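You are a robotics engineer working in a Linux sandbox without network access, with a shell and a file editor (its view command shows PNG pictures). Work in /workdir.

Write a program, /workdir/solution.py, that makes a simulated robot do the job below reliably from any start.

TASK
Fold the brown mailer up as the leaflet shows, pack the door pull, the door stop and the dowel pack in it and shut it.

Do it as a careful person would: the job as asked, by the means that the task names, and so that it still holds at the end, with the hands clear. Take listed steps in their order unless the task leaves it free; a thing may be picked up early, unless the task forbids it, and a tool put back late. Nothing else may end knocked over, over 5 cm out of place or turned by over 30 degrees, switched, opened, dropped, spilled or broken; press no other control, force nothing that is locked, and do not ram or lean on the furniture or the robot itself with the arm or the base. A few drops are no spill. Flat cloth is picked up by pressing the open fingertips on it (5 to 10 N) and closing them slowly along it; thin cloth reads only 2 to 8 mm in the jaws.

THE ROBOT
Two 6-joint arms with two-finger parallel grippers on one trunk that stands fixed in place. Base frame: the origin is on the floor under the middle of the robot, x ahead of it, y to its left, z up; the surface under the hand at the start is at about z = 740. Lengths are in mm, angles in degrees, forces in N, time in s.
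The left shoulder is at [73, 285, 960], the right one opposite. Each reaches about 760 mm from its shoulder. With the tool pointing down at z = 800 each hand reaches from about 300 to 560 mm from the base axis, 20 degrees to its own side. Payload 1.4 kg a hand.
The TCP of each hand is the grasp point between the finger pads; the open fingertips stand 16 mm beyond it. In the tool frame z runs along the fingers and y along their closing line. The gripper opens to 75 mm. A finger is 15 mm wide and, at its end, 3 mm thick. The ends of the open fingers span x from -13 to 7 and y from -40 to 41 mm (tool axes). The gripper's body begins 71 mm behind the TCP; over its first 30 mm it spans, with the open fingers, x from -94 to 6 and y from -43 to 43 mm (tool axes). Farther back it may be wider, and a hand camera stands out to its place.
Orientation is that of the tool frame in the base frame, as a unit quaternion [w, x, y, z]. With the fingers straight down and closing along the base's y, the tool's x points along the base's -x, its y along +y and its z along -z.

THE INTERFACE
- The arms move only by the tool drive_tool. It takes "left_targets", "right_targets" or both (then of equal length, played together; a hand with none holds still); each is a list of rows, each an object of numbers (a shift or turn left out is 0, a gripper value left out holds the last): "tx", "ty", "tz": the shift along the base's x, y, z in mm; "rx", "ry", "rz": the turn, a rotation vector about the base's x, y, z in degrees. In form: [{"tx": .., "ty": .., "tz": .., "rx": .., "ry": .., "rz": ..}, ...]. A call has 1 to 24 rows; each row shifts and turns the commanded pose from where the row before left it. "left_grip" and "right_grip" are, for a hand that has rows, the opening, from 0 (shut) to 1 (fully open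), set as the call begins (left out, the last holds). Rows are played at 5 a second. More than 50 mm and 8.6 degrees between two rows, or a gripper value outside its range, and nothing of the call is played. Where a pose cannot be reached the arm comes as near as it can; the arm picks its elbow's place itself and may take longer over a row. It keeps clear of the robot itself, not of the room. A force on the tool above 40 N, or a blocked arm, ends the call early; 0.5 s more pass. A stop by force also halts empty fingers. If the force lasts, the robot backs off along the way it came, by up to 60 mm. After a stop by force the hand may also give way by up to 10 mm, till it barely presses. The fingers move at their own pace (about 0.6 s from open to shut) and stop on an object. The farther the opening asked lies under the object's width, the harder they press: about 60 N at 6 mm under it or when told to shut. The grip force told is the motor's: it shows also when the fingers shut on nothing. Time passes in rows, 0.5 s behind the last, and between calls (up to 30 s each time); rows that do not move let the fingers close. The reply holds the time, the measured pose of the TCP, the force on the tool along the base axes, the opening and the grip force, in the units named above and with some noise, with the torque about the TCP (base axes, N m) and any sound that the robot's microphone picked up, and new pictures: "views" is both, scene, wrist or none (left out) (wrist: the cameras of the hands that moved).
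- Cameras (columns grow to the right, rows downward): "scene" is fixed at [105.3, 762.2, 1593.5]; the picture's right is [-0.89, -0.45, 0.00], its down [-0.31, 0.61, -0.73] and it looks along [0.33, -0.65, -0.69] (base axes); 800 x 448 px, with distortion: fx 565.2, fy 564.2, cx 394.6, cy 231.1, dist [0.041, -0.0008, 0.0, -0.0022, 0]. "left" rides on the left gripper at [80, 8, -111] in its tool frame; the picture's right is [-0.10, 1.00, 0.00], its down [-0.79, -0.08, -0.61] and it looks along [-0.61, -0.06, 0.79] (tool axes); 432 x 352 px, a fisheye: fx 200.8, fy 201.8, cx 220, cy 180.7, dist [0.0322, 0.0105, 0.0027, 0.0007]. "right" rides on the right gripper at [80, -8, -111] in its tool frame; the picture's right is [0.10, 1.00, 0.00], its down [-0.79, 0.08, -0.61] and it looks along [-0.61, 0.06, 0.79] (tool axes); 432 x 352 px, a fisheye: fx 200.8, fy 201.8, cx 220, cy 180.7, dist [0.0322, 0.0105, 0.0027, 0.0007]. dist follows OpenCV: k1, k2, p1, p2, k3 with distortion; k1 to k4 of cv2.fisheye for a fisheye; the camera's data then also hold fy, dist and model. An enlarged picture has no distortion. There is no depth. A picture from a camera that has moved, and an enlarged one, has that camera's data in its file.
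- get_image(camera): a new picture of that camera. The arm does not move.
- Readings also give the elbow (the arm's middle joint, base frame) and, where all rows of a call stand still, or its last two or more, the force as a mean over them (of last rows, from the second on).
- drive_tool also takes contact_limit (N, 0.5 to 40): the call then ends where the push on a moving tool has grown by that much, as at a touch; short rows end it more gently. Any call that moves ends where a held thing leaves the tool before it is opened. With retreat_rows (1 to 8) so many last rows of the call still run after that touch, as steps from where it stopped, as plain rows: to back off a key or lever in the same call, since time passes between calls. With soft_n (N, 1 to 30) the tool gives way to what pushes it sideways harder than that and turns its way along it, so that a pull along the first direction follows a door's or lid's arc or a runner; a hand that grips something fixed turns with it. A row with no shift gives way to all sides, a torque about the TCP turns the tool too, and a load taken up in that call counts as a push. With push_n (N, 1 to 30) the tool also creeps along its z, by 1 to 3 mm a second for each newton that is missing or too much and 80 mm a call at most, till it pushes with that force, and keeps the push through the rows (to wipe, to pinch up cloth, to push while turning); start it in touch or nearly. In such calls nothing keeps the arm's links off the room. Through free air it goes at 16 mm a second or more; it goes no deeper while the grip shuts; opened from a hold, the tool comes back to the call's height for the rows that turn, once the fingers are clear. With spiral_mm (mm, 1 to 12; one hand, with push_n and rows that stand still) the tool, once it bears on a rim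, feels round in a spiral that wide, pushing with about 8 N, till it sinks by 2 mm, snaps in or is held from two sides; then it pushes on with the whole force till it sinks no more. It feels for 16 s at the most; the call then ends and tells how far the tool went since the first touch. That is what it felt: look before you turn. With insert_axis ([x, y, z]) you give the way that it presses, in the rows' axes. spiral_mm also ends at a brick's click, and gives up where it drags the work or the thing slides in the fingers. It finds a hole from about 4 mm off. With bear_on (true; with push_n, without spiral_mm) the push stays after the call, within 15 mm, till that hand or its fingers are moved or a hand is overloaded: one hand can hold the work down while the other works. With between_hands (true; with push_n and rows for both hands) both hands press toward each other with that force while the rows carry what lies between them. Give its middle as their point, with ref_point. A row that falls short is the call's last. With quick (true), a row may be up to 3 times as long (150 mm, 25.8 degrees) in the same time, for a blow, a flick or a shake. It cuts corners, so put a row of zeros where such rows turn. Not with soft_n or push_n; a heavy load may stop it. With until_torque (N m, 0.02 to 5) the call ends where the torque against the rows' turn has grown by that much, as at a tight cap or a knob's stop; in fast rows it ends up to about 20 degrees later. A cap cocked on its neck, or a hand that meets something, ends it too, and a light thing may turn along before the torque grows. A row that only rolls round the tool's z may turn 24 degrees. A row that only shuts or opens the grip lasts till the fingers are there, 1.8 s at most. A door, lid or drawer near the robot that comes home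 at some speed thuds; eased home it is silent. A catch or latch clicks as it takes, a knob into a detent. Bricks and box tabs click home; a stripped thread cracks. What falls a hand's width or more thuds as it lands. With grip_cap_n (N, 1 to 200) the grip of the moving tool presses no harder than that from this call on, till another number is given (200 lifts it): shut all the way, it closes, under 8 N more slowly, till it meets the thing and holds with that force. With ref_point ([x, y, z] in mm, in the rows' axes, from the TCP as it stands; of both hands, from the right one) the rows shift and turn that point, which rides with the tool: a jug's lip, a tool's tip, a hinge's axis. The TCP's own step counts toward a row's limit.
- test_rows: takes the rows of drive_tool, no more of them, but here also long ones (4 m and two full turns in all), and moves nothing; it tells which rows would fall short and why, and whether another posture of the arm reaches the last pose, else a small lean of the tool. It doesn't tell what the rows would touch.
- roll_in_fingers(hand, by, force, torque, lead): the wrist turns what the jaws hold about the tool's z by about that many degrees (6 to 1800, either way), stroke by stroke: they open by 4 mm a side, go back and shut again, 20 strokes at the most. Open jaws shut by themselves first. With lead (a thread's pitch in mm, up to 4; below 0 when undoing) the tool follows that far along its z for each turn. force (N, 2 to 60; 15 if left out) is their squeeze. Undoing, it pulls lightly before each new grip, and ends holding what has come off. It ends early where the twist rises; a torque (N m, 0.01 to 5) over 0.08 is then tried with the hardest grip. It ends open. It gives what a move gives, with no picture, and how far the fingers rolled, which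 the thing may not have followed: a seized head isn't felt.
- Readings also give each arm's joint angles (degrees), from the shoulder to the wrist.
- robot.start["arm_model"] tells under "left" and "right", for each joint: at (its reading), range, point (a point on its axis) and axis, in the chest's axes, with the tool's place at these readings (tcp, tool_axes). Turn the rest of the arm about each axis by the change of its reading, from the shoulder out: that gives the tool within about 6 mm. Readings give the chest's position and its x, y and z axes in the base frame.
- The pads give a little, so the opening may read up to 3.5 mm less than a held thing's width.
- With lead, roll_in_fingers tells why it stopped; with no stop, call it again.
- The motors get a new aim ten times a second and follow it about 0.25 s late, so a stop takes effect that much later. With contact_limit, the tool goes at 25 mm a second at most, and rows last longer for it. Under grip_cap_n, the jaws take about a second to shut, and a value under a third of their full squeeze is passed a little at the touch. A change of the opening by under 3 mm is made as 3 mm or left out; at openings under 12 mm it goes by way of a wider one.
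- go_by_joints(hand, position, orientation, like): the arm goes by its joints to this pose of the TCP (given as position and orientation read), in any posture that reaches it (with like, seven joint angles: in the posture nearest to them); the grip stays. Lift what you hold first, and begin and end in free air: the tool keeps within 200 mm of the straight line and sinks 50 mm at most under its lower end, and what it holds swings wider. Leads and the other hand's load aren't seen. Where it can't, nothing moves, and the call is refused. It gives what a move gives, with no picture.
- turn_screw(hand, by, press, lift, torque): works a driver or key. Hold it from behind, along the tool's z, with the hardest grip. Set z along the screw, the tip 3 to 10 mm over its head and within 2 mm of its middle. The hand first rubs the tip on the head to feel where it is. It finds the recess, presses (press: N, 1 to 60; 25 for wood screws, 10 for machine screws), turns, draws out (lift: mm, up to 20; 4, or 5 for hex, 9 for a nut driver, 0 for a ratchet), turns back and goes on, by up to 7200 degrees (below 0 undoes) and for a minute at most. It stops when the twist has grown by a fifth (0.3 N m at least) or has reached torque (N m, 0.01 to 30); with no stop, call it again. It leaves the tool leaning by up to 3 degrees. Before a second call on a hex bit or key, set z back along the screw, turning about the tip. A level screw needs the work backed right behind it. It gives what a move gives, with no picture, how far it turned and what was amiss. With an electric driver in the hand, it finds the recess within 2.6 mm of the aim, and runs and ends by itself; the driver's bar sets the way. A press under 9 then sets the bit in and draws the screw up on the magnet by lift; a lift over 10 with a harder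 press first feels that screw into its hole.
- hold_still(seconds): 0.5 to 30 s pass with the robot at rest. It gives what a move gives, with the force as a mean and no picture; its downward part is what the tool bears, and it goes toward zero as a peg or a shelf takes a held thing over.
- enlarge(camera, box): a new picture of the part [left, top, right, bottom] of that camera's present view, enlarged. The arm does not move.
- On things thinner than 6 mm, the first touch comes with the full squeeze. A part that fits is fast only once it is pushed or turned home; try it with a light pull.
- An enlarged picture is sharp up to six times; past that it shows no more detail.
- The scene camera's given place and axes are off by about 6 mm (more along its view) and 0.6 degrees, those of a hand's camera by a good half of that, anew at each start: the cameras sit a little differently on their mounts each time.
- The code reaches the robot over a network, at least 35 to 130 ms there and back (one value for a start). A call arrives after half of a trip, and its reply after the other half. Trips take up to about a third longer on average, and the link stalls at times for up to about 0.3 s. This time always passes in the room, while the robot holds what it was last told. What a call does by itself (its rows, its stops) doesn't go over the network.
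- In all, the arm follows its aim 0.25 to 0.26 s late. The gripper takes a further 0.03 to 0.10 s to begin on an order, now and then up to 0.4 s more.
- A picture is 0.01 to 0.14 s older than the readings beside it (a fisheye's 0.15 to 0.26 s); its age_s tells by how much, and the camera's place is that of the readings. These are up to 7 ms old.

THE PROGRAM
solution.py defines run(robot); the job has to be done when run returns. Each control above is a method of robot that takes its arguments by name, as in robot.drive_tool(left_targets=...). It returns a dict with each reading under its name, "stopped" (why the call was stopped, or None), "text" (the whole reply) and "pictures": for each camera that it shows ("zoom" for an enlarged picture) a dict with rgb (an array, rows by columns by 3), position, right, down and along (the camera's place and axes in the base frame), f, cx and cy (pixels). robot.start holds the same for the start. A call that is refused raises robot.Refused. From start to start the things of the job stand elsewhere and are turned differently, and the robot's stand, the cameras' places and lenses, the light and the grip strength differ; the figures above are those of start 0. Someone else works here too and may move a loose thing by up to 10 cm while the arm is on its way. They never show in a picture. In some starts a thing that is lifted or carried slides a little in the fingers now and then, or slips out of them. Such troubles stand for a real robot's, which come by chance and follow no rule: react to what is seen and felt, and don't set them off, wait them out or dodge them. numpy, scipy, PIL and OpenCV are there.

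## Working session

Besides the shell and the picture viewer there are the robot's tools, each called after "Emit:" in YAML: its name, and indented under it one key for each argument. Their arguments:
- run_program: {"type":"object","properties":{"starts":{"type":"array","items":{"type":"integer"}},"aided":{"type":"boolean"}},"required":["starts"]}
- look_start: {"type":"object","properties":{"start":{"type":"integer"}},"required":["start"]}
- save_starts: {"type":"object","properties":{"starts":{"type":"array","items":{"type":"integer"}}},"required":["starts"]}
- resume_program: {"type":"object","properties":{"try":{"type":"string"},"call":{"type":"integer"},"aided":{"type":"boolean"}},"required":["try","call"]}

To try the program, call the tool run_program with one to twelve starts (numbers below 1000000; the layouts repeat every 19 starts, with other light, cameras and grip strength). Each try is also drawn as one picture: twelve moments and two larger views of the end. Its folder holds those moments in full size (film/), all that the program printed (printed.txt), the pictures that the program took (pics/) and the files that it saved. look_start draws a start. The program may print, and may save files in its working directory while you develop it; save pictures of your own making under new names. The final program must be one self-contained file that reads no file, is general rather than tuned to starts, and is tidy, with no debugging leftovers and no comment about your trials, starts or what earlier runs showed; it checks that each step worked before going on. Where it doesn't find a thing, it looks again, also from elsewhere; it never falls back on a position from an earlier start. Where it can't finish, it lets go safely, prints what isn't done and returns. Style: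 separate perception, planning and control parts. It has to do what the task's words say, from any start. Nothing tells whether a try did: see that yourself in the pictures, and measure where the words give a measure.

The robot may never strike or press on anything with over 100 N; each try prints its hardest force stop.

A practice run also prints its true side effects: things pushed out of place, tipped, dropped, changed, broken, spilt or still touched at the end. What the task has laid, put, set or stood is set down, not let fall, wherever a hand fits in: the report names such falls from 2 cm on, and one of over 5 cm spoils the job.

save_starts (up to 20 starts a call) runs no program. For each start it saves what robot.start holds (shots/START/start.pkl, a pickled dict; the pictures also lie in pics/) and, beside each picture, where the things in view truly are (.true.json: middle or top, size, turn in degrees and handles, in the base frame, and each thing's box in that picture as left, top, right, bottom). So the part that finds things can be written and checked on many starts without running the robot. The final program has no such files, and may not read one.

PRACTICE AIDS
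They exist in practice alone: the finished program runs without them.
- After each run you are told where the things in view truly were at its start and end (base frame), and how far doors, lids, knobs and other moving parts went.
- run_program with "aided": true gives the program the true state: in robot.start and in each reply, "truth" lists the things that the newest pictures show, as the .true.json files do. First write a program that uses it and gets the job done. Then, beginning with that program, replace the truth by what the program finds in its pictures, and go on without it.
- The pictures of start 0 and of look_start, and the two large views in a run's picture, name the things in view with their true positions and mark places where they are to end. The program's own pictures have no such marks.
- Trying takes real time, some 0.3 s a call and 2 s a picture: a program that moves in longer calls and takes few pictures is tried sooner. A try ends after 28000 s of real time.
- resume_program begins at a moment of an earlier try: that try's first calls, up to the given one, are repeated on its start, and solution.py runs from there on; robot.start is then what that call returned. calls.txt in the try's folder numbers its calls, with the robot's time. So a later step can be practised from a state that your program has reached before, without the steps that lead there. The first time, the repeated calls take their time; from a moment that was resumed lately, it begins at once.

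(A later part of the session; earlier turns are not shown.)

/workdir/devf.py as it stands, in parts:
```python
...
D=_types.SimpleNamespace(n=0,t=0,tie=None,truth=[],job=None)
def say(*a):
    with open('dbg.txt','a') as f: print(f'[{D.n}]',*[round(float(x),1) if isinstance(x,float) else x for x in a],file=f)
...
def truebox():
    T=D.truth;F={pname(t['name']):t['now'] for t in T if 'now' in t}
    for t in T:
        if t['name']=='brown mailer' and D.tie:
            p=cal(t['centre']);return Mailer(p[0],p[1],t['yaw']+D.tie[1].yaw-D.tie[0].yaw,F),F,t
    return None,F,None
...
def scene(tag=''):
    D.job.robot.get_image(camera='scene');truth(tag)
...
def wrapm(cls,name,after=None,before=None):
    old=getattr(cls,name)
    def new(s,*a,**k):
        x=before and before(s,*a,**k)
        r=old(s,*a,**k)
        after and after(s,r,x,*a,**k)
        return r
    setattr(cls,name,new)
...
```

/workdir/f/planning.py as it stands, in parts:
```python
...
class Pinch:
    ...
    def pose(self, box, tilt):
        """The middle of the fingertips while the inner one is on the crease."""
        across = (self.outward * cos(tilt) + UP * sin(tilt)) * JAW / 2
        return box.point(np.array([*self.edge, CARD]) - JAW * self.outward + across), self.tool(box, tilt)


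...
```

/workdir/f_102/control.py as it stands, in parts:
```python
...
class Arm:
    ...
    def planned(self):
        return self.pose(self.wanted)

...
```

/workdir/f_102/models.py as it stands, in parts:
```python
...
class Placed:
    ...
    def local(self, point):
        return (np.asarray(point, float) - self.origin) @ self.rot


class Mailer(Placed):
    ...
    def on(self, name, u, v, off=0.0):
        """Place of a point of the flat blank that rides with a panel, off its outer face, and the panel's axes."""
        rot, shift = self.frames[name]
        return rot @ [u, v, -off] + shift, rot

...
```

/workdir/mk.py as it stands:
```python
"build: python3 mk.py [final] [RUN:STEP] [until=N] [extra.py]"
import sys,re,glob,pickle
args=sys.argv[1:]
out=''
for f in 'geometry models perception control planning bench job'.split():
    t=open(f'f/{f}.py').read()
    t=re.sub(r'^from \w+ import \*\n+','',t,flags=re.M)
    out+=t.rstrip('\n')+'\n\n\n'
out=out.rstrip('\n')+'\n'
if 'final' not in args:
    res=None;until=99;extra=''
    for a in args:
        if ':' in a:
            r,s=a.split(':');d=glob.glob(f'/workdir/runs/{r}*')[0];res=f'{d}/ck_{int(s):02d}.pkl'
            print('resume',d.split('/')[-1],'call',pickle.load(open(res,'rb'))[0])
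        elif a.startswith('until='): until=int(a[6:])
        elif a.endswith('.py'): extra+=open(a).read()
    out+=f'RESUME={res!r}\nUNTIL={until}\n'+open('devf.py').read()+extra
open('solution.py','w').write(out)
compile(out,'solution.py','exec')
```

```bash
cd /workdir && cat devf.py x3.py s.sh g.sh
```

```text
import pickle as _pk, sys as _sys, types as _types, traceback as _tb, time as _time
np.set_printoptions(precision=1,suppress=True,linewidth=200)
_m=_types.ModuleType('sol');_sys.modules['sol']=_m
for _k,_v in list(globals().items()):
    if isinstance(_v,(type,_types.FunctionType)) and getattr(_v,'__module__',None)==Job.__module__ and _v is not Job:
        _v.__module__='sol';setattr(_m,_k,_v)
Job.__module__='sol';_m.Job=Job
D=_types.SimpleNamespace(n=0,t=0,tie=None,truth=[],job=None)
def say(*a):
    with open('dbg.txt','a') as f: print(f'[{D.n}]',*[round(float(x),1) if isinstance(x,float) else x for x in a],file=f)
def pname(n): return n.replace('brown mailer ','').replace(' wall top',' top').replace(' wall','').replace('lid wing','wing').replace('tuck flap','tuck')
def short(n): return n.replace('left ','L').replace('right ','R').replace('front ear','fe').replace('back ear','be').replace('outer','o').replace('inner','i').replace('top','t').replace('wing','w')
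class Tape:
    def __init__(s,robot):
        s.r=robot;s.Refused=robot.Refused;s.f=open('tape.pkl','wb');s.start=robot.start;_pk.dump(s.start,s.f)
    def __getattr__(s,name):
        def call(**k):
            try:r=dict(getattr(s.r,name)(**k))
            except s.Refused as e:r=str(e)
            D.n+=1;_pk.dump((name,k,r,D.n),s.f);s.f.flush()
            if isinstance(r,str):
                say('REFUSED',name,r[:200]);raise s.Refused(r)
            D.t=r.get('t',D.t)
            if r.get('pictures'):D.truth=r.get('truth',[])
            if r.get('stopped') or 'short' in r['text']:say('STOP',r.get('stopped'),[l[:200] for l in r['text'].split('\n') if 'short' in l])
            for l in r['text'].split('\n'):
                if 'heard' in l: say('SOUND',l[:150])
            return r
        return call
def cal(p): return D.tie[1].point(D.tie[0].local(p))
def truebox():
    T=D.truth;F={pname(t['name']):t['now'] for t in T if 'now' in t}
    for t in T:
        if t['name']=='brown mailer' and D.tie:
            p=cal(t['centre']);return Mailer(p[0],p[1],t['yaw']+D.tie[1].yaw-D.tie[0].yaw,F),F,t
    return None,F,None
def truth(tag=''):
    b,F,t=truebox()
    say(tag,'TRUE',b and f'{b.x:.0f} {b.y:.0f} {wrap(b.yaw):.1f} tilt {t["tilt"]}',' '.join(f'{short(k)}={v:.0f}' for k,v in sorted(F.items()) if abs(v)>1.5))
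def wares():
    b=truebox()[0]
    for t in D.truth:
        if t['name'] in WARES and D.tie:
            p=cal(t['centre']);say('   true',t['name'],p,'yaw',t['yaw'],'tilt',t['tilt'],*(['in box',b.local(p),wrap(t['yaw']+D.tie[1].yaw-D.tie[0].yaw-b.yaw)] if b and np.abs(b.local(p)[:2]).max()<110 else []))
def scene(tag=''):
    D.job.robot.get_image(camera='scene');truth(tag)
def show(a,tag=''):
    p,R=a.pose();p0,R0=a.planned();b=D.job.box;say(tag,a.name[0],'tip',b.local(p),'err',(p-p0)@b.rot,to_rotvec(R@R0.T)@b.rot,'gap',a.gap)
def wrapm(cls,name,after=None,before=None):
    old=getattr(cls,name)
    def new(s,*a,**k):
        x=before and before(s,*a,**k)
        r=old(s,*a,**k)
        after and after(s,r,x,*a,**k)
        return r
    setattr(cls,name,new)
def _tie(s,*a):
    t=[t for t in D.truth if t['name']=='brown mailer']
    if not t and 'truth' in s.robot.start: s.robot.get_image(camera='scene');t=[t for t in D.truth if t['name']=='brown mailer']
    if t: D.tie=Mailer(*t[0]['centre'][:2],t[0]['yaw']),s.box;say('tie',s.box.origin-D.tie[0].origin,wrap(s.box.yaw-D.tie[0].yaw))
wrapm(Job,'calibrate',_tie)
_fit=MailerFit.__init__
def _fit2(s,*a,**k):_fit(s,*a,**k);D.fits.append(s.quality)
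MailerFit.__init__=_fit2;D.fits=[]
def _abs0(s,view):
    D.fits=[]
    with open(f'ab_{D.n:04d}.pkl','wb') as f:_pk.dump((s.box,[_lean(v) for v in [*s.views[-2:],view]],{**dict.fromkeys(s.loose(),7),**s.doubts},s.shift,truebox()[:2]),f)
def _lean(v):
    v=copy.copy(v)
    for k in('logs','yellowness','redness','brightness'):v.__dict__.pop(k,None)
    return v
def _abs(s,ok,x,view):
    b,F,t=truebox();e=s.box
    txt=' '.join(f'{short(k)}={e.folds[k]:.0f}'+(f'({F[k]:.0f})' if k in F else '') for k in PANELS if k not in s.locked and (abs(e.folds[k])>4 or abs(F.get(k,0))>4) or k in F and abs(F[k]-e.folds[k])>6)
    say('see' if ok else 'NOT SEEN',*[f'{short(k)}/{s.lead_of.get(k,-1):.0f}' for k,v in s.doubts.items() if v>=20],'q',' '.join(f'{q:.2f}' for q in D.fits),f'{e.x:.0f} {e.y:.0f} {wrap(e.yaw):.0f}',*(['d',b.local(e.origin)[:2],wrap(e.yaw-b.yaw)] if b else []),txt)
wrapm(Job,'absorb',_abs,_abs0)
_cand=Job.candidates
def _cand2(s,views,name,near=None):
    r=_cand(s,views,name,near)
    if _sys._getframe(1).f_code.co_name=='take':say('hover:');_ware(s,r[0] if r else None,0)
    return r
Job.candidates=_cand2
def _ware(s,w,x,*a):
    if not w:return say('ware not seen')
    t=[t for t in D.truth if t['name']==w.name]
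    say('ware',w.name,f'{w.x:.0f} {w.y:.0f} {wrap(w.yaw):.0f} lie {w.lie}',*(['d',w.local(cal(t[0]['centre']))[:2],wrap(w.yaw-t[0]['yaw']-D.tie[1].yaw+D.tie[0].yaw)] if t and D.tie else []))
wrapm(Job,'close_look',_ware)
def _ins(s,w,x,*a):
    _ware(s,w,x)
    if w:c=s.box.local(w.point(w.corners)).reshape(-1,3);say('  inside: u',c[:,0].min(),c[:,0].max(),'v',c[:,1].min(),c[:,1].max())
wrapm(Job,'look_inside',_ins)
wrapm(Job,'transfer',before=lambda s,arm,ware,way:say('transfer',arm.name,ware.name,f'cost {way.cost:.0f}',*([f'end {way.end} tilt {way.tilt} lean {way.lean} put {way.put_lean} to {way.goal.x:.0f} {way.goal.y:.0f} {wrap(way.goal.yaw):.0f}'] if way.cost<1e9 else [])))
wrapm(Job,'look_round',lambda s,*a:say('spots',' '.join(f'{short(k)}({b.x:.0f},{b.y:.0f},{b.yaw:.0f})' for k,b in s.layout.spots.items()),'table',s.table.low,s.table.high,{k:(round(w.x),round(w.y)) for k,w in s.wares.items()}))
def _rec(s,panels):
    e=_sys.exc_info()[1]
    if e:
        say('SETBACK',e,[f'{f.name}:{f.lineno}' for f in _tb.extract_tb(e.__traceback__)][1:-1]);[show(a) for a in s.arms if s.box];scene();wares()
        D.setbacks+=1
        if D.setbacks>MAXSET: raise SystemExit
def _rel(s,*a,**k):
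    if _sys._getframe(2).f_code.co_name=='press_lid':show(s,'lid press')
wrapm(Arm,'relax',before=_rel)
wrapm(Job,'recover',before=_rec);D.setbacks=0;MAXSET=7
_attempt=Job.attempt
def _att(s,step,panels):
    i=D.i;D.i+=1
    if i<D.first:return None
    if i>UNTIL: raise SystemExit
    r,s.robot=s.robot,None
    s.views=[_lean(v) for v in s.views]
    with open(f'ck_{i:02d}.pkl','wb') as f:_pk.dump((D.n,_pk.dumps((s.__dict__,D.tie))),f)
    s.robot=r
    say(f'== {i} {D.names[i]}  t={D.t:.0f} cpu={_time.process_time()-D.cpu:.0f}')
    out=_attempt(s,step,panels)
    if 'pack' in D.names[i] or 'shut' in D.names[i]: scene();wares()
    say('done',*[f'{a.name[0]}drift' for a in s.arms if a.adrift]) if any(a.adrift for a in s.arms) else 0
    return out
Job.attempt=_att
_init=Job.__init__
def _init2(s,robot):
    _init(s,robot);D.job=s;D.i=D.first=0;D.cpu=_time.process_time()
    if RESUME:
        D.n,b=_pk.load(open(RESUME,'rb'));d,D.tie=_pk.loads(b);D.first=int(RESUME[-6:-4])
        d['robot']=robot
        for a,new in zip(d['arms'],s.arms):
            for k,v in new.__dict__.items():a.__dict__.setdefault(k,v)
        s.__dict__.update(d)
        was=[a.reading for a in s.arms];s.wait(0.5)
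        for a,q in zip(s.arms,was):
            say('resume',a.name,'off by',a.reading-q)
            if np.abs(a.reading-q).max()>2:a.restart();s.anchor(a)
    D.names=[x[0] for x in s.steps()]
Job.__init__=_init2
_run=run
def run(robot):
    r=Tape(robot)
    if RESUME: r.start=_pk.load(open(RESUME.rsplit('/',1)[0]+'/tape.pkl','rb'));r.f.seek(0);r.f.truncate();_pk.dump(r.start,r.f)
    try:_run(r);say(f'END t={D.t:.0f}')
    except SystemExit: say('cut short')
    except Exception: say('CRASH',_tb.format_exc()[-1200:])
MAXSET=3
def _lg(s,*a,**k):
    if _sys._getframe(2).f_code.co_name in('insert_tuck',):
        scene('ins');b,F,t=truebox()
        if b:
            R=D.job.right;p,r=R.pose();g=R.gap/2*r[:,1]*np.sign(r[:,1]@b.rot[:,1])
            say('    A',b.local(p-g),'B',b.local(p+g),'err',(p-R.planned()[0])@b.rot,'K',b.local(b.on('tuck',0,261.4)[0]),'tip',b.local(b.on('tuck',0,328)[0]),'L',b.local(D.job.left.pose()[0]))
wrapm(Rig,'go',after=_lg)
def _spot(s):
    s.layout.spots['tuck']=b=choose_spot(partial(tuck_moments,left=s.left,right=s.right),(577,-186,-64),s.table);say('spot',b.x,b.y,b.yaw)
wrapm(Job,'fold_wings',before=_spot)
# sh s.sh RUN: setbacks and ends of all starts of a batch
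for d in runs/$1_*; do echo "## $d"; grep 'SETBACK\|CRASH\|Error\|END\|cut short\|REFUSED\|STOP\|lid press\|inside:' $d/dbg.txt | cut -c1-${2:-170}; grep ' TRUE ' $d/dbg.txt | tail -1 | cut -c1-170; done
# sh g.sh RUN [from-line-pattern] [width]: dbg of a run
d=$(ls -d runs/$1* | tail -1); if [ -n "$2" ]; then sed -n "/== $2 /,\$p" $d/dbg.txt; else cat $d/dbg.txt; fi | cut -c1-${3:-190}
```

```bash
cd /workdir && cat f/planning.py
```

```text
from control import *


def hand(azimuth, dip, roll=0):
    """Tool orientation with the fingers toward an azimuth and down by an angle."""
    return leaning(azimuth, 90 - dip, roll)


def blend(keys, at):
    """Tool orientation between keys of (parameter, orientation)."""
    marks = [key[0] for key in keys]
    return Slerp(marks, Rotation.from_matrix([key[1] for key in keys]))(np.clip(at, marks[0], marks[-1])).as_matrix()


def eased(count):
    """Parts of a way, from just after its start to its end, that begin and end gently."""
    return (1 - cos(180 * np.arange(1, count + 1) / count)) / 2


def riding(pose, frame, goal):
    """Where a pose comes to if it rides along from one frame (rotation, shift) to another."""
    rot = goal[0] @ frame[0].T
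    return goal[1] + rot @ (pose[0] - frame[1]), rot @ pose[1]


class Half:
    """The mailer's frame for figures that hold for the right hand and, mirrored, for the left."""

    def __init__(self, box, side):
        self.box, self.flip = box, np.array([-side, 1, 1])

    def at(self, u, v, z):
        return self.box.point(self.flip * (u, v, z))

    def way(self, u, v, z):
        return self.box.rot @ (self.flip * (u, v, z))

    def tool(self, rot):
        return self.box.rot @ (self.flip[:, None] * rot * self.flip[[1, 0, 2]])


class Pinch:
    """The first lift of a flat wall: the open hand stands astride it, nips its edge and tilts about its crease."""
    TILT = 60

    def __init__(self, edge, outward, slack, shut):
        self.edge, self.outward, self.slack, self.shut = edge, outward, slack, shut

    def tool(self, box, tilt):
        return box.rot @ axes(self.outward * sin(tilt) - UP * cos(tilt), U)

    def pose(self, box, tilt):
        """The middle of the fingertips while the inner one is on the crease."""
        across = (self.outward * cos(tilt) + UP * sin(tilt)) * JAW / 2
        return box.point(np.array([*self.edge, CARD]) - JAW * self.outward + across), self.tool(box, tilt)


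class Push:
    """Shut fingertips that turn a panel; the path has rows of (angle, u, v, distance from the panel, force)."""

    def __init__(self, panel, path, hands, side=-1):
        self.panel, self.path, self.hands, self.side = panel, np.array(path, float), hands, side

    def at(self, box, angle, like=None):
        """Place, tool axes and force at an angle; like is the angle whose spot on the panel is used."""
        u, v, off, force = (np.interp(like or angle, self.path[:, 0], column) for column in self.path.T[1:])
        place, panel = box.folded({self.panel: angle}).on(self.panel, -self.side * u, v, off)
        return place, Half(box, self.side).tool(blend(self.hands, angle)), force * panel[:, 2]


def wall_pinch(box, wall, table):
    """The back wall is lifted by its ear, the front wall at a place where the table bears the outer finger."""
    if wall == 'back':
        return Pinch((120, 134), V, 4, 50)
    u = max((40, -40), key=lambda u: min(25, table.inset(box.point((u, -146, 0)))))
    return Pinch((u, -136.5), -V, 7, 64)


BACK_PUSH = Push(
    'back', [(17, 65, 272, 24, 0.5), (42, 65, 272, 13, 1), (63, 65, 189, 9, 1.2), (85, 65, 150, 8, 2),
             (110, 60, 118, 7, 2.5), (142, 55, 116, 4, 4)],
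    [(17, axes((-0.9, -0.1, -0.42), (0, -1, 0.1))), (45, axes((-0.9, -0.25, -0.3), (0, -0.7, 0.7))),
     (70, axes((-0.8, -0.45, -0.35), (0, -0.9, 0.45))), (110, axes((-0.5, -0.5, -0.7), (0, -1, -0.1))),
     (160, axes((-0.2, -0.1, -1), (0, -1, 0)))])
FRONT_PUSH = Push(
    'front', [(22, -45, -122, 12, 0), (70, -45, -120, 6, 2), (142, -45, -117, 3, 4)],
    [(24, axes(slope(68, 44), U)), (70, axes(slope(64, 48), U)), (145, axes(slope(55, 56), (1, -0.6, 0)))])
EAR_HANDS = {'back': [(-30, hand(207, 28, 89)), (55, hand(182, 35, 100)), (143, hand(138, 35, 101))],
             'front': [(-30, hand(135, 52, -10)), (60, hand(162, 41, 0)), (143, hand(175, 43, 35))]}


def ear_push(arm, wall):
    v, last = (84, 84) if wall == 'back' else (-100, -94)
    path = [(-10, 142, v, 6, 0), (40, 149, v, 6, 0.9), (90, 150, v, 6, 1.2), (145, 153, last, 3, 1.8)]
    return Push(f'{arm.name} {wall} ear', path, EAR_HANDS[wall], arm.side)


def base_hold(box, wall, above=0):
    """Where the other hand holds the base down while a wall is pushed up."""
    spot, rot = ((-37, -37), hand(68, 44, -101)) if wall == 'back' else ((38, 26), hand(165, 76, -15))
    place, base = box.on('base', *spot, -CARD / 2 - above)
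    return place, base @ rot


def face_grip(box, panel, u, v, angle, side):
    """Fingers on both faces of a panel: they come from outside at an angle to u, the camera lies on that side."""
    place, rot = box.on(panel, u, v)
    return place, axes(-rot @ [cos(angle), sin(angle), 0], side * rot @ [sin(angle), -cos(angle), 0])


def wall_grip(box, arm, way=None):
    """A grip on the front wall; a way of (u, lean, camera side) gives another than the one that the work needs."""
    u, lean, side = way or (-55 * arm.side, -38 * arm.side, arm.side)
    return face_grip(box, 'front', u, -112, lean - 90, side)


def wing_grip(box, arm):
    return face_grip(box, f'{arm.name} wing', -143 * arm.side, 222, 90 + 43 * arm.side, -arm.side)


def tuck_end_grip(box):
    return face_grip(box, 'tuck', 42, 307.4, 62, 1)


def tuck_side_grip(box):
    return face_grip(box, 'tuck', -85, 302.4, 193, 1)


def back_ear_grip(box, arm):
    dip = np.interp(box.folds['back'], [57, 91], [66, 48])
    place, rot = box.on(f'{arm.name} back ear', -148 * arm.side, 108)
    normal, fingers = rot[:, 2], box.rot @ slope(90, dip)
    fingers = unit(fingers - normal * (fingers @ normal))
    camera = np.cross(normal, fingers)
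    return place, axes(fingers, camera * np.sign(camera @ box.rot @ slope(-90, 90 - dip)))


def lid_touch(box, u, reach, off):
    """Shut fingertips on the back of the lid, so far from its hinge; also gives the way into the lid."""
    place, rot = box.on('lid', u, 137 + reach, off)
    return place, box.rot @ hand(104, 62, 10), rot[:, 2]


def roll_tool(half, dip):
    """The hand that rolls a side over: it points inward and down, a little toward the back."""
    return half.tool(axes(slope(180, dip) * cos(20) + V * sin(20), -V))


def top_press(half, v, height):
    return half.at(104, v, height), half.tool(axes(slope(90, 70), U))


ROLL_V = -15
ROLL_PATH = [(205, 55, 30, 0, 0, 0), (191, 79, 30, 55, 0, 0), (149, 102, 30, 55, -0.5, 0.5),
             (135, 106, 30, 44, -0.6, 0.3), (122, 104, 30, 44, -0.8, 0), (104, 103, 35, 44, -1, 0),
             (90, 95, 50, 44, -1, -1), (80, 84, 70, 44, 0, -2), (74, 66, 85, 44, 0.5, -2.5),
             (72, 48, 95, 44, 1.5, -2), (76, 30, 102, 44, 2, -1.5), (84, 16, 107, 44, 2.5, -1)]
CREASE_PATH = [(79, 0, 0, 3), (62, 22, 2.5, 3), (55, 50, 3, 3.5), (50, 80, 3, 3.5), (47, 100, 3, 3.5)]
INSERT_PATH = [(46, 90, 48, 2, 0), (48, 121, 45, 3, 0), (59, 121, 45, 3, 2), (70, 116, 44, 2.5, 3)]
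STRADDLE = 64


def crease_path(box):
    """Keys of (lid, tuck, pull, hold) from how the two stand now till the tuck is well creased."""
    lid, tuck = box.folds['lid'], box.folds['tuck']
    return [(lid, tuck, 0, 3), *(key for key in CREASE_PATH if key[1] > min(tuck, 85) + 10)]


def insert_path(box):
    """Keys of (lid, tuck, depth, push, weight) from how the two stand now till the tuck is behind the front wall."""
    return [(box.folds['lid'], box.folds['tuck'], 52, 0, 0), *INSERT_PATH]


def through(keys, rows):
    """So many rows from each key to the next."""
    return np.vstack([np.linspace(first, last, rows + 1)[1:] for first, last in zip(keys, keys[1:])])


def tuck_push(box, depth):
    """Open fingers astride the tuck's crease, one tip so far down the tuck; also gives the way to the lid's hinge."""
    tip, across = box.on('tuck', -55, 261.4 + depth, CARD / 2)[0], box.rot @ slope(90, -14)
    rot = turn(across, 8) @ box.rot @ axes(slope(90, 76), U)
    return tip + STRADDLE / 2 * across, rot, unit(box.on('lid', -55, 137)[0] - tip)


def back_stop(box, away):
    """Shut fingers whose straight edge lies along the back wall."""
    return box.point((-45, 72 + away, 52)), box.rot @ axes(slope(1, 10), -V)


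def wings_outside(box):
    return box.folds['lid'] < 30 or box.folds['left wing'] + box.folds['right wing'] < 120


def ready_to_insert(box, spot):
    """Whether a fingertip can fold the tuck on without pushing the lid down before it."""
    return box.folds['lid'] < 53 and box.folds['tuck'] > 42 and box.apart(spot) < 30


def tuck_inside(box):
    """A free tuck springs well open; only the front wall keeps it near a right angle."""
    return box.folds['tuck'] > 78


WALLS_UP = {'front': 85, 'back': 88}
SIDES_UP = {f'{side} {panel}': 90 for side in ('left', 'right')
            for panel in ('front ear', 'back ear', 'outer', 'top', 'inner')}
OPEN_BOX = {'front': 90, 'back': 90, **SIDES_UP}


def wings_at(wings, lid):
    return {'left wing': wings, 'right wing': wings, 'lid': lid}


def wall_moments(box, left, right, table):
    """Some telling moments of the work at one spot: the mailer, and (arm, place, tool axes, gap) for each hand."""
    for wall, tilt in product(('front', 'back'), (-5, Pinch.TILT)):
        yield box, [(right, *wall_pinch(box, wall, table).pose(box, tilt), JAW)]
    for angle in (17, 45, 85, 110):
        hands = [(right, *BACK_PUSH.at(box, angle)[:2], 0), (left, *base_hold(box, 'back'), 0)]
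        yield box.folded({'back': angle}), hands
    box = box.folded(WALLS_UP)
    for angle in (22, 70, 149):
        yield box, [(left, *FRONT_PUSH.at(box, angle)[:2], 0), (right, *base_hold(box, 'front'), 0)]
    yield box, [(left, *wall_grip(box, left), 40)]


def ear_moments(box, arm, holder, wall):
    box = box.folded(WALLS_UP)
    for angle in (-35, 20, 80, 142):
        yield box, [(arm, *ear_push(arm, wall).at(box, angle)[:2], 0), (holder, *wall_grip(box, holder), 3)]


def side_moments(box, arm, holder):
    yield from ear_moments(box, arm, holder, 'front')
    box = box.folded(WALLS_UP)
    half = Half(box, arm.side)
    for u, z, dip, gap in ((290, 8, 30, 0), (238, 7, 30, 0), (135, 85, 30, 44), (76, 30, 102, 44)):
        yield box, [(arm, half.at(u, ROLL_V, z), roll_tool(half, dip), gap), (holder, *wall_grip(box, holder), 3)]


def wing_moments(box, left, right):
    for wings, lid in ((0, 0), (50, 0), (96, 0), (96, 39)):
        state = box.folded({**OPEN_BOX, **wings_at(wings, lid)})
        yield state, [(arm, *wing_grip(state, arm), 3) for arm in (left, right)]


def handover_moments(box, left, right):
    box = box.folded({**OPEN_BOX, **wings_at(90, 40)})
    yield box, [(arm, *wing_grip(box, arm), 3) for arm in (left, right)]
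    yield box, [(left, *wing_grip(box, left), 3), (right, *tuck_end_grip(box), 3)]
    yield box, [(right, *tuck_end_grip(box.folded({'lid': 62})), 3)]


def tuck_moments(box, left, right):
    box = box.folded({**OPEN_BOX, **wings_at(90, 79)})
    place, rot = tuck_side_grip(box)
    for back in (40, 0):
        yield box, [(left, place - back * rot[:, 2], rot, 3), (right, *tuck_end_grip(box), 3)]
    for lid, tuck, _, _ in CREASE_PATH[::2]:
        state = box.folded({'lid': lid, 'tuck': tuck})
        yield state, [(left, *tuck_side_grip(state), 3), (right, *lid_touch(state, -15, 36, 2)[:2], 0)]
    yield state, [(left, *back_stop(state, 18), 0), (right, *tuck_push(state, 45)[:2], STRADDLE)]


def lack(need, have):
    return max(0.0, need - np.min(have, initial=np.inf))


def headroom(table, points):
    """Distance from the things that stand on the table; they lean back, so high points have a little more."""
    return table.clearance(points) + 0.15 * np.maximum(points[:, 2] - TABLE, 0)


def mailer_shortfalls(box, table):
    cloud = box.cloud()[::3]
    yield lack(22, headroom(table, cloud))
    yield lack(MAILER_NEAREST, cloud[:, 0])
    yield lack(0, table.inset(box.point(fill(PANELS['base']['outline'], 200))))


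def hand_shortfalls(box, hands, table, spare=0):
    """The robot keeps clear of itself by its own reckoning, so that is judged by the arms as they are stated."""
    bodies, card = [], (box.cloud()[::2], 0)
    for arm, place, rot, gap in hands:
        q, miss = arm.posture(place, rot)
        points, sizes = arm.spheres(q, gap)
        bodies.append(arm.spheres(q, gap, arm.stated))
        yield 2 * miss + 2 * lack(5.5, arm.margin(q))
        yield lack(20, headroom(table, points) - sizes) + lack(18 + spare, shelf_distance(bodies[-1][0]) - sizes)
        yield lack(15, table.inset(points[points[:, 2] < TABLE + 9]))
        yield lack(-8, spacing((points[-5:], sizes[-5:]), card))
    if len(bodies) == 2:
        yield lack(12 + 2 * spare, spacing(*bodies))


def shortfalls(moments, table):
    """By how much, in millimetres and degrees, the moments lack reach, support or distance from other things."""
    moments = list(moments)
    for box in dict.fromkeys(box for box, _ in moments):
        yield from mailer_shortfalls(box, table)
    for box, hands in moments:
        yield from hand_shortfalls(box, hands, table)


def choose_spot(moments, nominal, table):
    """The pose of the mailer, near a nominal one, at which the moments fall least short."""
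    offsets = np.array(list(product(range(-90, 91, 15), range(-135, 136, 15), (0, -6, 6, -12, 12))))
    strays = np.linalg.norm(offsets * [1, 1, 3], axis=1) / 12
    least, best = np.inf, None
    for i in np.argsort(strays):
        box, cost = Mailer(*(nominal + offsets[i])), strays[i]
        if cost >= least:
            break
        for shortfall in shortfalls(moments(box), table):
            cost += shortfall
            if cost >= least:
                break
        else:
            least, best = cost, box
    return best


def fetching_grip(box, goal, arms, table):
    """The arm and the grip on the front wall with which the mailer is best taken to a goal."""
    def cost(option):
        arm, way = option
        moments = [(state, [(arm, *wall_grip(state, arm, way), 40)]) for state in (box, box.toward(goal, 0.5), goal)]
        return sum(sum(hand_shortfalls(*moment, table)) for moment in moments) + abs(way[0]) / 50

    return min(product(arms, product((-55, -30, 30, 55), (-38, -20, 0, 20, 38), (1, -1))), key=cost)


def ground_covered(moments):
    """The points at which the mailer or a hand comes low enough to meet something that lies on the table."""
    for box, hands in moments:
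        yield box.cloud()[box.cloud()[:, 2] < TABLE + 35]
        for arm, place, rot, gap in hands:
            points, sizes = arm.spheres(arm.posture(place, rot)[0], gap)
            yield points[points[:, 2] - sizes < TABLE + 30]


MAILER_NEAREST = 112


class Layout:
    """The spots on the table at which each part of the work is done, and the ground that the work needs."""

    def __init__(self, table, left, right):
        stages = {'walls': ((400, -40, -130), partial(wall_moments, left=left, right=right, table=table)),
                  'handover': ((522, 15, -86), partial(handover_moments, left=left, right=right)),
                  'tuck': ((577, -186, -64), partial(tuck_moments, left=left, right=right))}
        for arm, holder in ((left, right), (right, left)):
            stages[f'{arm.name} back ear'] = ((425, 0, -90 + 16 * arm.side),
                                              partial(ear_moments, arm=arm, holder=holder, wall='back'))
            stages[f'{arm.name} side'] = ((440, -20 * arm.side, -90 - 2 * arm.side),
                                          partial(side_moments, arm=arm, holder=holder))
        stages['right side'] = (stages['right side'][0], lambda box: [*side_moments(box, right, left),
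                                                                      *wing_moments(box, left, right)])
        self.spots = {name: choose_spot(moments, nominal, table) for name, (nominal, moments) in stages.items()}
        self.ground = np.vstack([points for name, (_, moments) in stages.items()
                                 for points in ground_covered(moments(self.spots[name]))])


NOOKS = np.array([(s * u, v, 0) for s in (1, -1) for u, v in ((170, -70), (170, 70), (122, 141), (99, 260))])
NOOK_PANELS = [list(PANELS).index(name) for name in ('front', 'back', 'lid', 'lid') * 2]
NOOK_MOUTHS = np.array([slope(90 + s * (a - 90), 0) for s in (1, -1) for a in (-45, 45, 14, 48)])
NOOK_PAIRS = np.array([(i, j) for i, j in permutations(range(len(NOOKS)), 2)
                       if min(NOOK_MOUTHS[[i, j]] @ unit(NOOKS[i] - NOOKS[j]) * [1, -1]) > cos(40)])
BLANK_MIDDLE = np.array([0, 48, 0])


def nook_margins(box, tracks, arms, table):
    """For pairs of nooks in the blank's rim that face each other, how well fingertips can stand in them."""
    lifted = box.carried(NOOK_PANELS, NOOKS)[:, 2] > TABLE + 12
    ground = np.minimum(table.inset(tracks) - 10, table.clearance(tracks) - 55) - 500 * lifted
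    left, right = (np.min([ground, 235 - np.abs(np.linalg.norm(tracks - arm.base, axis=-1) - 430),
                           tracks[..., 0] - 205], 0)[:, nooks] for arm, nooks in zip(arms, NOOK_PAIRS.T))
    return np.min([left, right, tracks[:, NOOK_PAIRS[:, 0], 1] - tracks[:, NOOK_PAIRS[:, 1], 1] - 40], 0)


def slide_path(start, goal, arms, table):
    """States of the flat blank, a small step apart, on its best way to a goal; it may be turned at a third place."""
    def path(corners):
        steps = [np.linspace(a, b, 2 + int(max(np.linalg.norm((b - a)[:2]) / 12, abs((b - a)[2]) / 2.5)))[1:]
                 for a, b in zip(corners, corners[1:]) if np.abs(b - a).max() > 1]
        return np.vstack([corners[:1], *steps])

    def cost(states):
        def tracks(points):
            c, s, (u, v, _) = cos(states[:, 2:]), sin(states[:, 2:]), (points - BLANK_MIDDLE).T
            return np.stack([states[:, :1] + c * u - s * v, states[:, 1:2] + s * u + c * v, TABLE + 0 * c * u], -1)

        rim = tracks(RIM_POINT[BLANK_RIM][::4])
        margins = nook_margins(start, tracks(NOOKS + 10 * NOOK_MOUTHS), arms, table)
        lacks = [25 - table.clearance(rim).min(1), MAILER_NEAREST + 10 - rim[..., 0].min(1),
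                 15 - minimum_filter1d(margins, 3, 0).max(1)]
        return len(states) + np.maximum(lacks, 0).sum()

    first, last = (box.point(BLANK_MIDDLE)[:2] for box in (start, goal))
    spin = wrap(goal.yaw - start.yaw)
    ways = []
    for end in start.yaw + np.array([spin, spin - 360 * np.sign(spin)][:1 + (abs(spin) > 130)]):
        ways.append([(*first, start.yaw), (*last, end)])
        for middle in product(range(390, 571, 20), range(-200, 151, 35)):
            ways += [[(*first, start.yaw), (*middle, start.yaw), (*middle, end), (*last, end)],
                     [(*first, start.yaw), (*middle, (start.yaw + end) / 2), (*last, end)]]
    best = min((path(np.array(way)) for way in ways), key=cost)
    return [start.at(*(np.array([x, y, 0]) - turn(UP, yaw) @ BLANK_MIDDLE)[:2], yaw) for x, y, yaw in best]


def pressing(arm, place):
    """Tool axes for shut fingertips on the table: far off they lean out, near the robot the camera turns aside."""
    out = (place - arm.base)[:2]
    azimuth = np.interp(place[0], [250, 330], [-90 * arm.side if out[1] * arm.side < 0 else heading(out), heading(out)])
    return leaning(azimuth, np.interp(np.linalg.norm(out), [270, 430, 665], [0, 12, 46]))


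def plan_stroke(path, arms, table):
    """A nook for each hand, and the first part of a path along which the fingertips in them can take the blank."""
    tracks = np.array([box.point(NOOKS + 10 * NOOK_MOUTHS) for box in path])
    margins, strokes = nook_margins(path[0], tracks, arms, table), []
    for slack, (nooks, margin) in product((0, 35), zip(NOOK_PAIRS, margins.T)):
        def fails(k):
            hands = [(arm, place, pressing(arm, place), 0) for arm, place in zip(arms, tracks[k, nooks])]
            return max(hand_shortfalls(path[k], hands, table, spare=15)) > 5

        count = np.argmin([*(margin > -slack), False])
        count = next(filter(fails, range(0, count, 5)), count)
        while count and fails(count - 1):
            count -= 1
        if count >= min(4, len(path)):
            strokes.append((count + min(margin[:count].mean(), 60) / 20 - 10 * slack, list(nooks), path[:count]))
    return strokes and max(strokes, key=lambda stroke: stroke[0])[1:]


def viewpoints(arm, target, distance, things, beside, facing=None):
    """Free hand poses from which the camera faces a target: first the steep ones, or low ones that face some way."""
    direct = heading(target - arm.base)
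    wish = (68, direct) if facing is None else (20, facing)
    ways = product((68, 58, 46, 34, 22), direct + arm.side * np.array([0, 30, -30, 60, -60]))
    for dip, azimuth in sorted(ways, key=lambda way: abs(way[0] - wish[0]) + abs(wrap(way[1] - wish[1])) / 2):
        rot = leaning(azimuth, 71 - dip)
        place = target - distance * slope(azimuth, dip) + rot @ (-80, 0, 111 + FINGERTIP)
        q, miss = arm.posture(place, rot)
        if miss < 0.5 and arm.margin(q) > 3 and arm.room(q, things, beside) > 25:
            yield place, rot


def calibration_poses(arm, target, count, seed):
    """Varied hand poses from which the camera faces a target."""
    spread, poses = np.random.default_rng(seed), []
    for _ in range(600):
        azimuth = heading(target - arm.base)
        rot = from_rotvec([*spread.uniform(-32, 32, 2), 0]) @ leaning(azimuth, 8, spread.uniform(-95, 95))
        place = target + [*spread.uniform(-40, 40, 2), 0] - rot @ unit([-0.35, 0, 1]) * spread.uniform(240, 380)
        place = place + rot @ (-80, 0, 111 + FINGERTIP)
        if 290 < place[0] < 490 and -70 < place[1] * arm.side < 300 and place[2] > TABLE + 100:
            q, miss = arm.posture(place, rot)
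            if miss < 0.5 and arm.margin(q) > 8:
                poses.append((q[5], place, rot))
        if len(poses) == count:
            break
    return [pose[1:] for pose in sorted(poses, key=lambda pose: pose[0])]


def survey_poses(arm):
    """Hand poses from which the camera sees its side of the table."""
    return [(np.array([x, y * arm.side, 1020.0]), leaning(azimuth * arm.side, tilt, -roll * arm.side))
            for x, y, azimuth, tilt, roll in
            ((330, 180, -20, 12, -85), (400, 150, -15, 28, 0), (390, 400, 15, 28, 0), (310, 430, 25, 12, 85))]


def ware_grip(ware, end, tilt, lean=0, gap=0):
    """Fingers across a ware; the hand tilts toward one of its ends, which lifts the fingers' backs, and may lean."""
    along = end * slope(ware.yaw + ware.twist, 0)
    rot = turn(along, lean) @ axes(-UP * cos(tilt) - along * sin(tilt), along)
    height = 3.5 + 6.5 * sin(tilt) + gap / 2 * abs(sin(lean))
    return ware.point(ware.grip + height * UP) - along * (6 * sin(tilt) - 2), rot


def ware_release(ware, end, tilt, lean):
    """The grip on a ware that is rolled about its length, so that just its lowest edge is on the floor."""
    place, rot = ware_grip(ware, end, tilt)
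    roll = turn(end * slope(ware.yaw + ware.twist, 0), lean)
    lowest = ((ware.point(ware.corners) - place) @ roll.T + place)[..., 2].min()
    return place + (ware.origin[2] - lowest) * UP, roll @ rot


def opening(ware, lean):
    return min(JAW, ware.width + (30 if abs(lean) < 10 else 18))


def packed(ware, box, stop_side):
    """The ways in which a ware may lie in the box: the pull in front, behind it the stop and the pack end to end."""
    sides = (1, -1) if stop_side is None else (stop_side,)
    slots = {'door pull': [(0, -22, 0), (0, -22, 180)] if ware.lie % 2 else [(0, -31.5, 180)],
             'door stop': [(39 * side, 15, 90 + 111 * side) for side in sides],
             'dowel pack': [(-45 * side, 31, direction) for side in sides for direction in (0, 180)]}
    for u, v, direction in slots[ware.name]:
        yaw = box.yaw + direction - ware.twist
        yield ware.at(*(box.point((u, v, 0)) - turn(UP, yaw) @ ware.grip)[:2], yaw, TABLE + CARD)


def off_flaps(ware, box):
    """The shift that a packed ware needs to leave room along the walls for the wings and the tuck."""
    u, v, _ = box.local(ware.point(ware.corners)).reshape(-1, 3).T
    outmost = u[np.abs(u).argmax()]
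    across = (85 * np.sign(outmost) - outmost) * (abs(outmost) > 94.5)
    return box.rot @ [across, (-38 - v.min()) * (v.min() < -47), 0]


def reaching_in(arm, places, things):
    """Tool axes with which the fingertips get best at some places in the open box."""
    def strain(rot):
        return sum(5 * miss + lack(8, arm.margin(q)) + lack(15, arm.room(q, things, beyond=22, gap=8))
                   for q, miss in (arm.posture(place, rot) for place in places))

    return min((leaning(azimuth, 15, roll) for azimuth in range(-90, 91, 45) for roll in (0, 90, -90)), key=strain)


def parked(ware, arm, ground, others, table):
    """Ways in which a ware may lie handy for an arm and off the ground that the work needs, each with its cost."""
    ground, others, found = cKDTree(ground[:, :2]), cKDTree(others[:, :2]), []
    for radius, azimuth, askew in product(range(280, 461, 30), range(0, 80, 5), range(-90, 91, 30)):
        azimuth *= arm.side
        goal = ware.at(*(arm.base + radius * slope(azimuth, 0))[:2], azimuth + askew + 90 + 90 * arm.side)
        cloud = goal.cloud()[::2]
        off_ground = ground.query(cloud[:, :2])[0]
        cost = 4 * (lack(25, off_ground) + lack(40, others.query(cloud[:, :2])[0]) + lack(20, table.inset(cloud))
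                    + lack(20, table.elbow_room(cloud)))
        cost += lack(60, off_ground) / 3 + np.linalg.norm(goal.origin - ware.origin) / 20 + (abs(askew) > 60) * 6
        found.append((cost, goal))
    return found


def drawn_in(ware, arm, others):
    """A shift along the table that brings a far ware within easy reach without meeting anything, or None."""
    others, cloud = cKDTree(others[:, :2]), ware.cloud()[:, :2]
    for reach, swerve in product((480, 520), (0, 15, -15, 30, -30)):
        way = slope(heading(arm.base - ware.origin) + swerve, 0)
        shift = way * (np.linalg.norm(ware.origin - arm.base) - reach) / cos(1.15 * swerve)
        if shift @ way > 15 and all(others.query(cloud + f * shift[:2])[0].min() > 12 for f in (0.3, 0.6, 1)):
            return shift
    return None


def least_of(options, known, further, bound):
    """The option whose known and further costs are least, if they are under a bound, and their sum."""
    best = None
    for option in sorted(options, key=known)[:40]:
        if known(option) >= bound:
            break
        total = known(option) + further(option)
        if total < bound:
            bound, best = total, option
    return bound, best


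class Transfer:
    """The best way for an arm to take a ware and to set it down in one of some poses, each given with its cost."""

    def __init__(self, arm, ware, goals, things, put_leans=(0,)):
        def strain(pose, gap):
            q, miss = arm.posture(*pose)
            return 5 * miss + 2 * lack(8, arm.margin(q)) + 2 * lack(2, arm.room(q, things, beyond=22, gap=gap))

        self.cost = np.inf
        leans = (0, 7, -7) if ware.width > 30 else (0, 8, -8, 16, -16, 24, -24)
        for end, tilt in product((1, -1), (18, 10, 28, 38)):
            taking, lean = least_of(
                leans, lambda lean: abs(lean) / 2 + abs(tilt - 18) / 4,
                lambda lean: strain(ware_grip(ware, end, tilt, lean, opening(ware, lean)), opening(ware, lean)),
                self.cost)
            total, way = least_of(
                product(goals, put_leans), lambda way: taking + way[0][0] + abs(way[1]) / 3,
                lambda way: strain(ware_release(way[0][1], end, tilt, way[1]), ware.width + 6), self.cost)
            if way is not None:
                (known, self.goal), self.put_lean = way
                self.cost, self.end, self.tilt, self.lean = total, end, tilt, lean
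                self.taking, self.putting = taking, total - taking - known
```

```bash
cd /workdir && cp -r f f_106 && cat > x4.py <<'EOF'
def _lg(s,*a,**k):
    if _sys._getframe(2).f_code.co_name in('insert_tuck',):
        scene('ins');b,F,t=truebox()
        if b:
            R=D.job.right;p,r=R.pose();g=R.gap/2*r[:,1]*np.sign(r[:,1]@b.rot[:,1])
            say('    A',b.local(p-g),'B',b.local(p+g),'err',(p-R.planned()[0])@b.rot,'K',b.local(b.on('tuck',0,261.4)[0]),'tip',b.local(b.on('tuck',0,328)[0]),'L',b.local(D.job.left.pose()[0]))
wrapm(Rig,'go',after=_lg)
EOF
python3 mk.py x4.py
```

```text
(no output)
```

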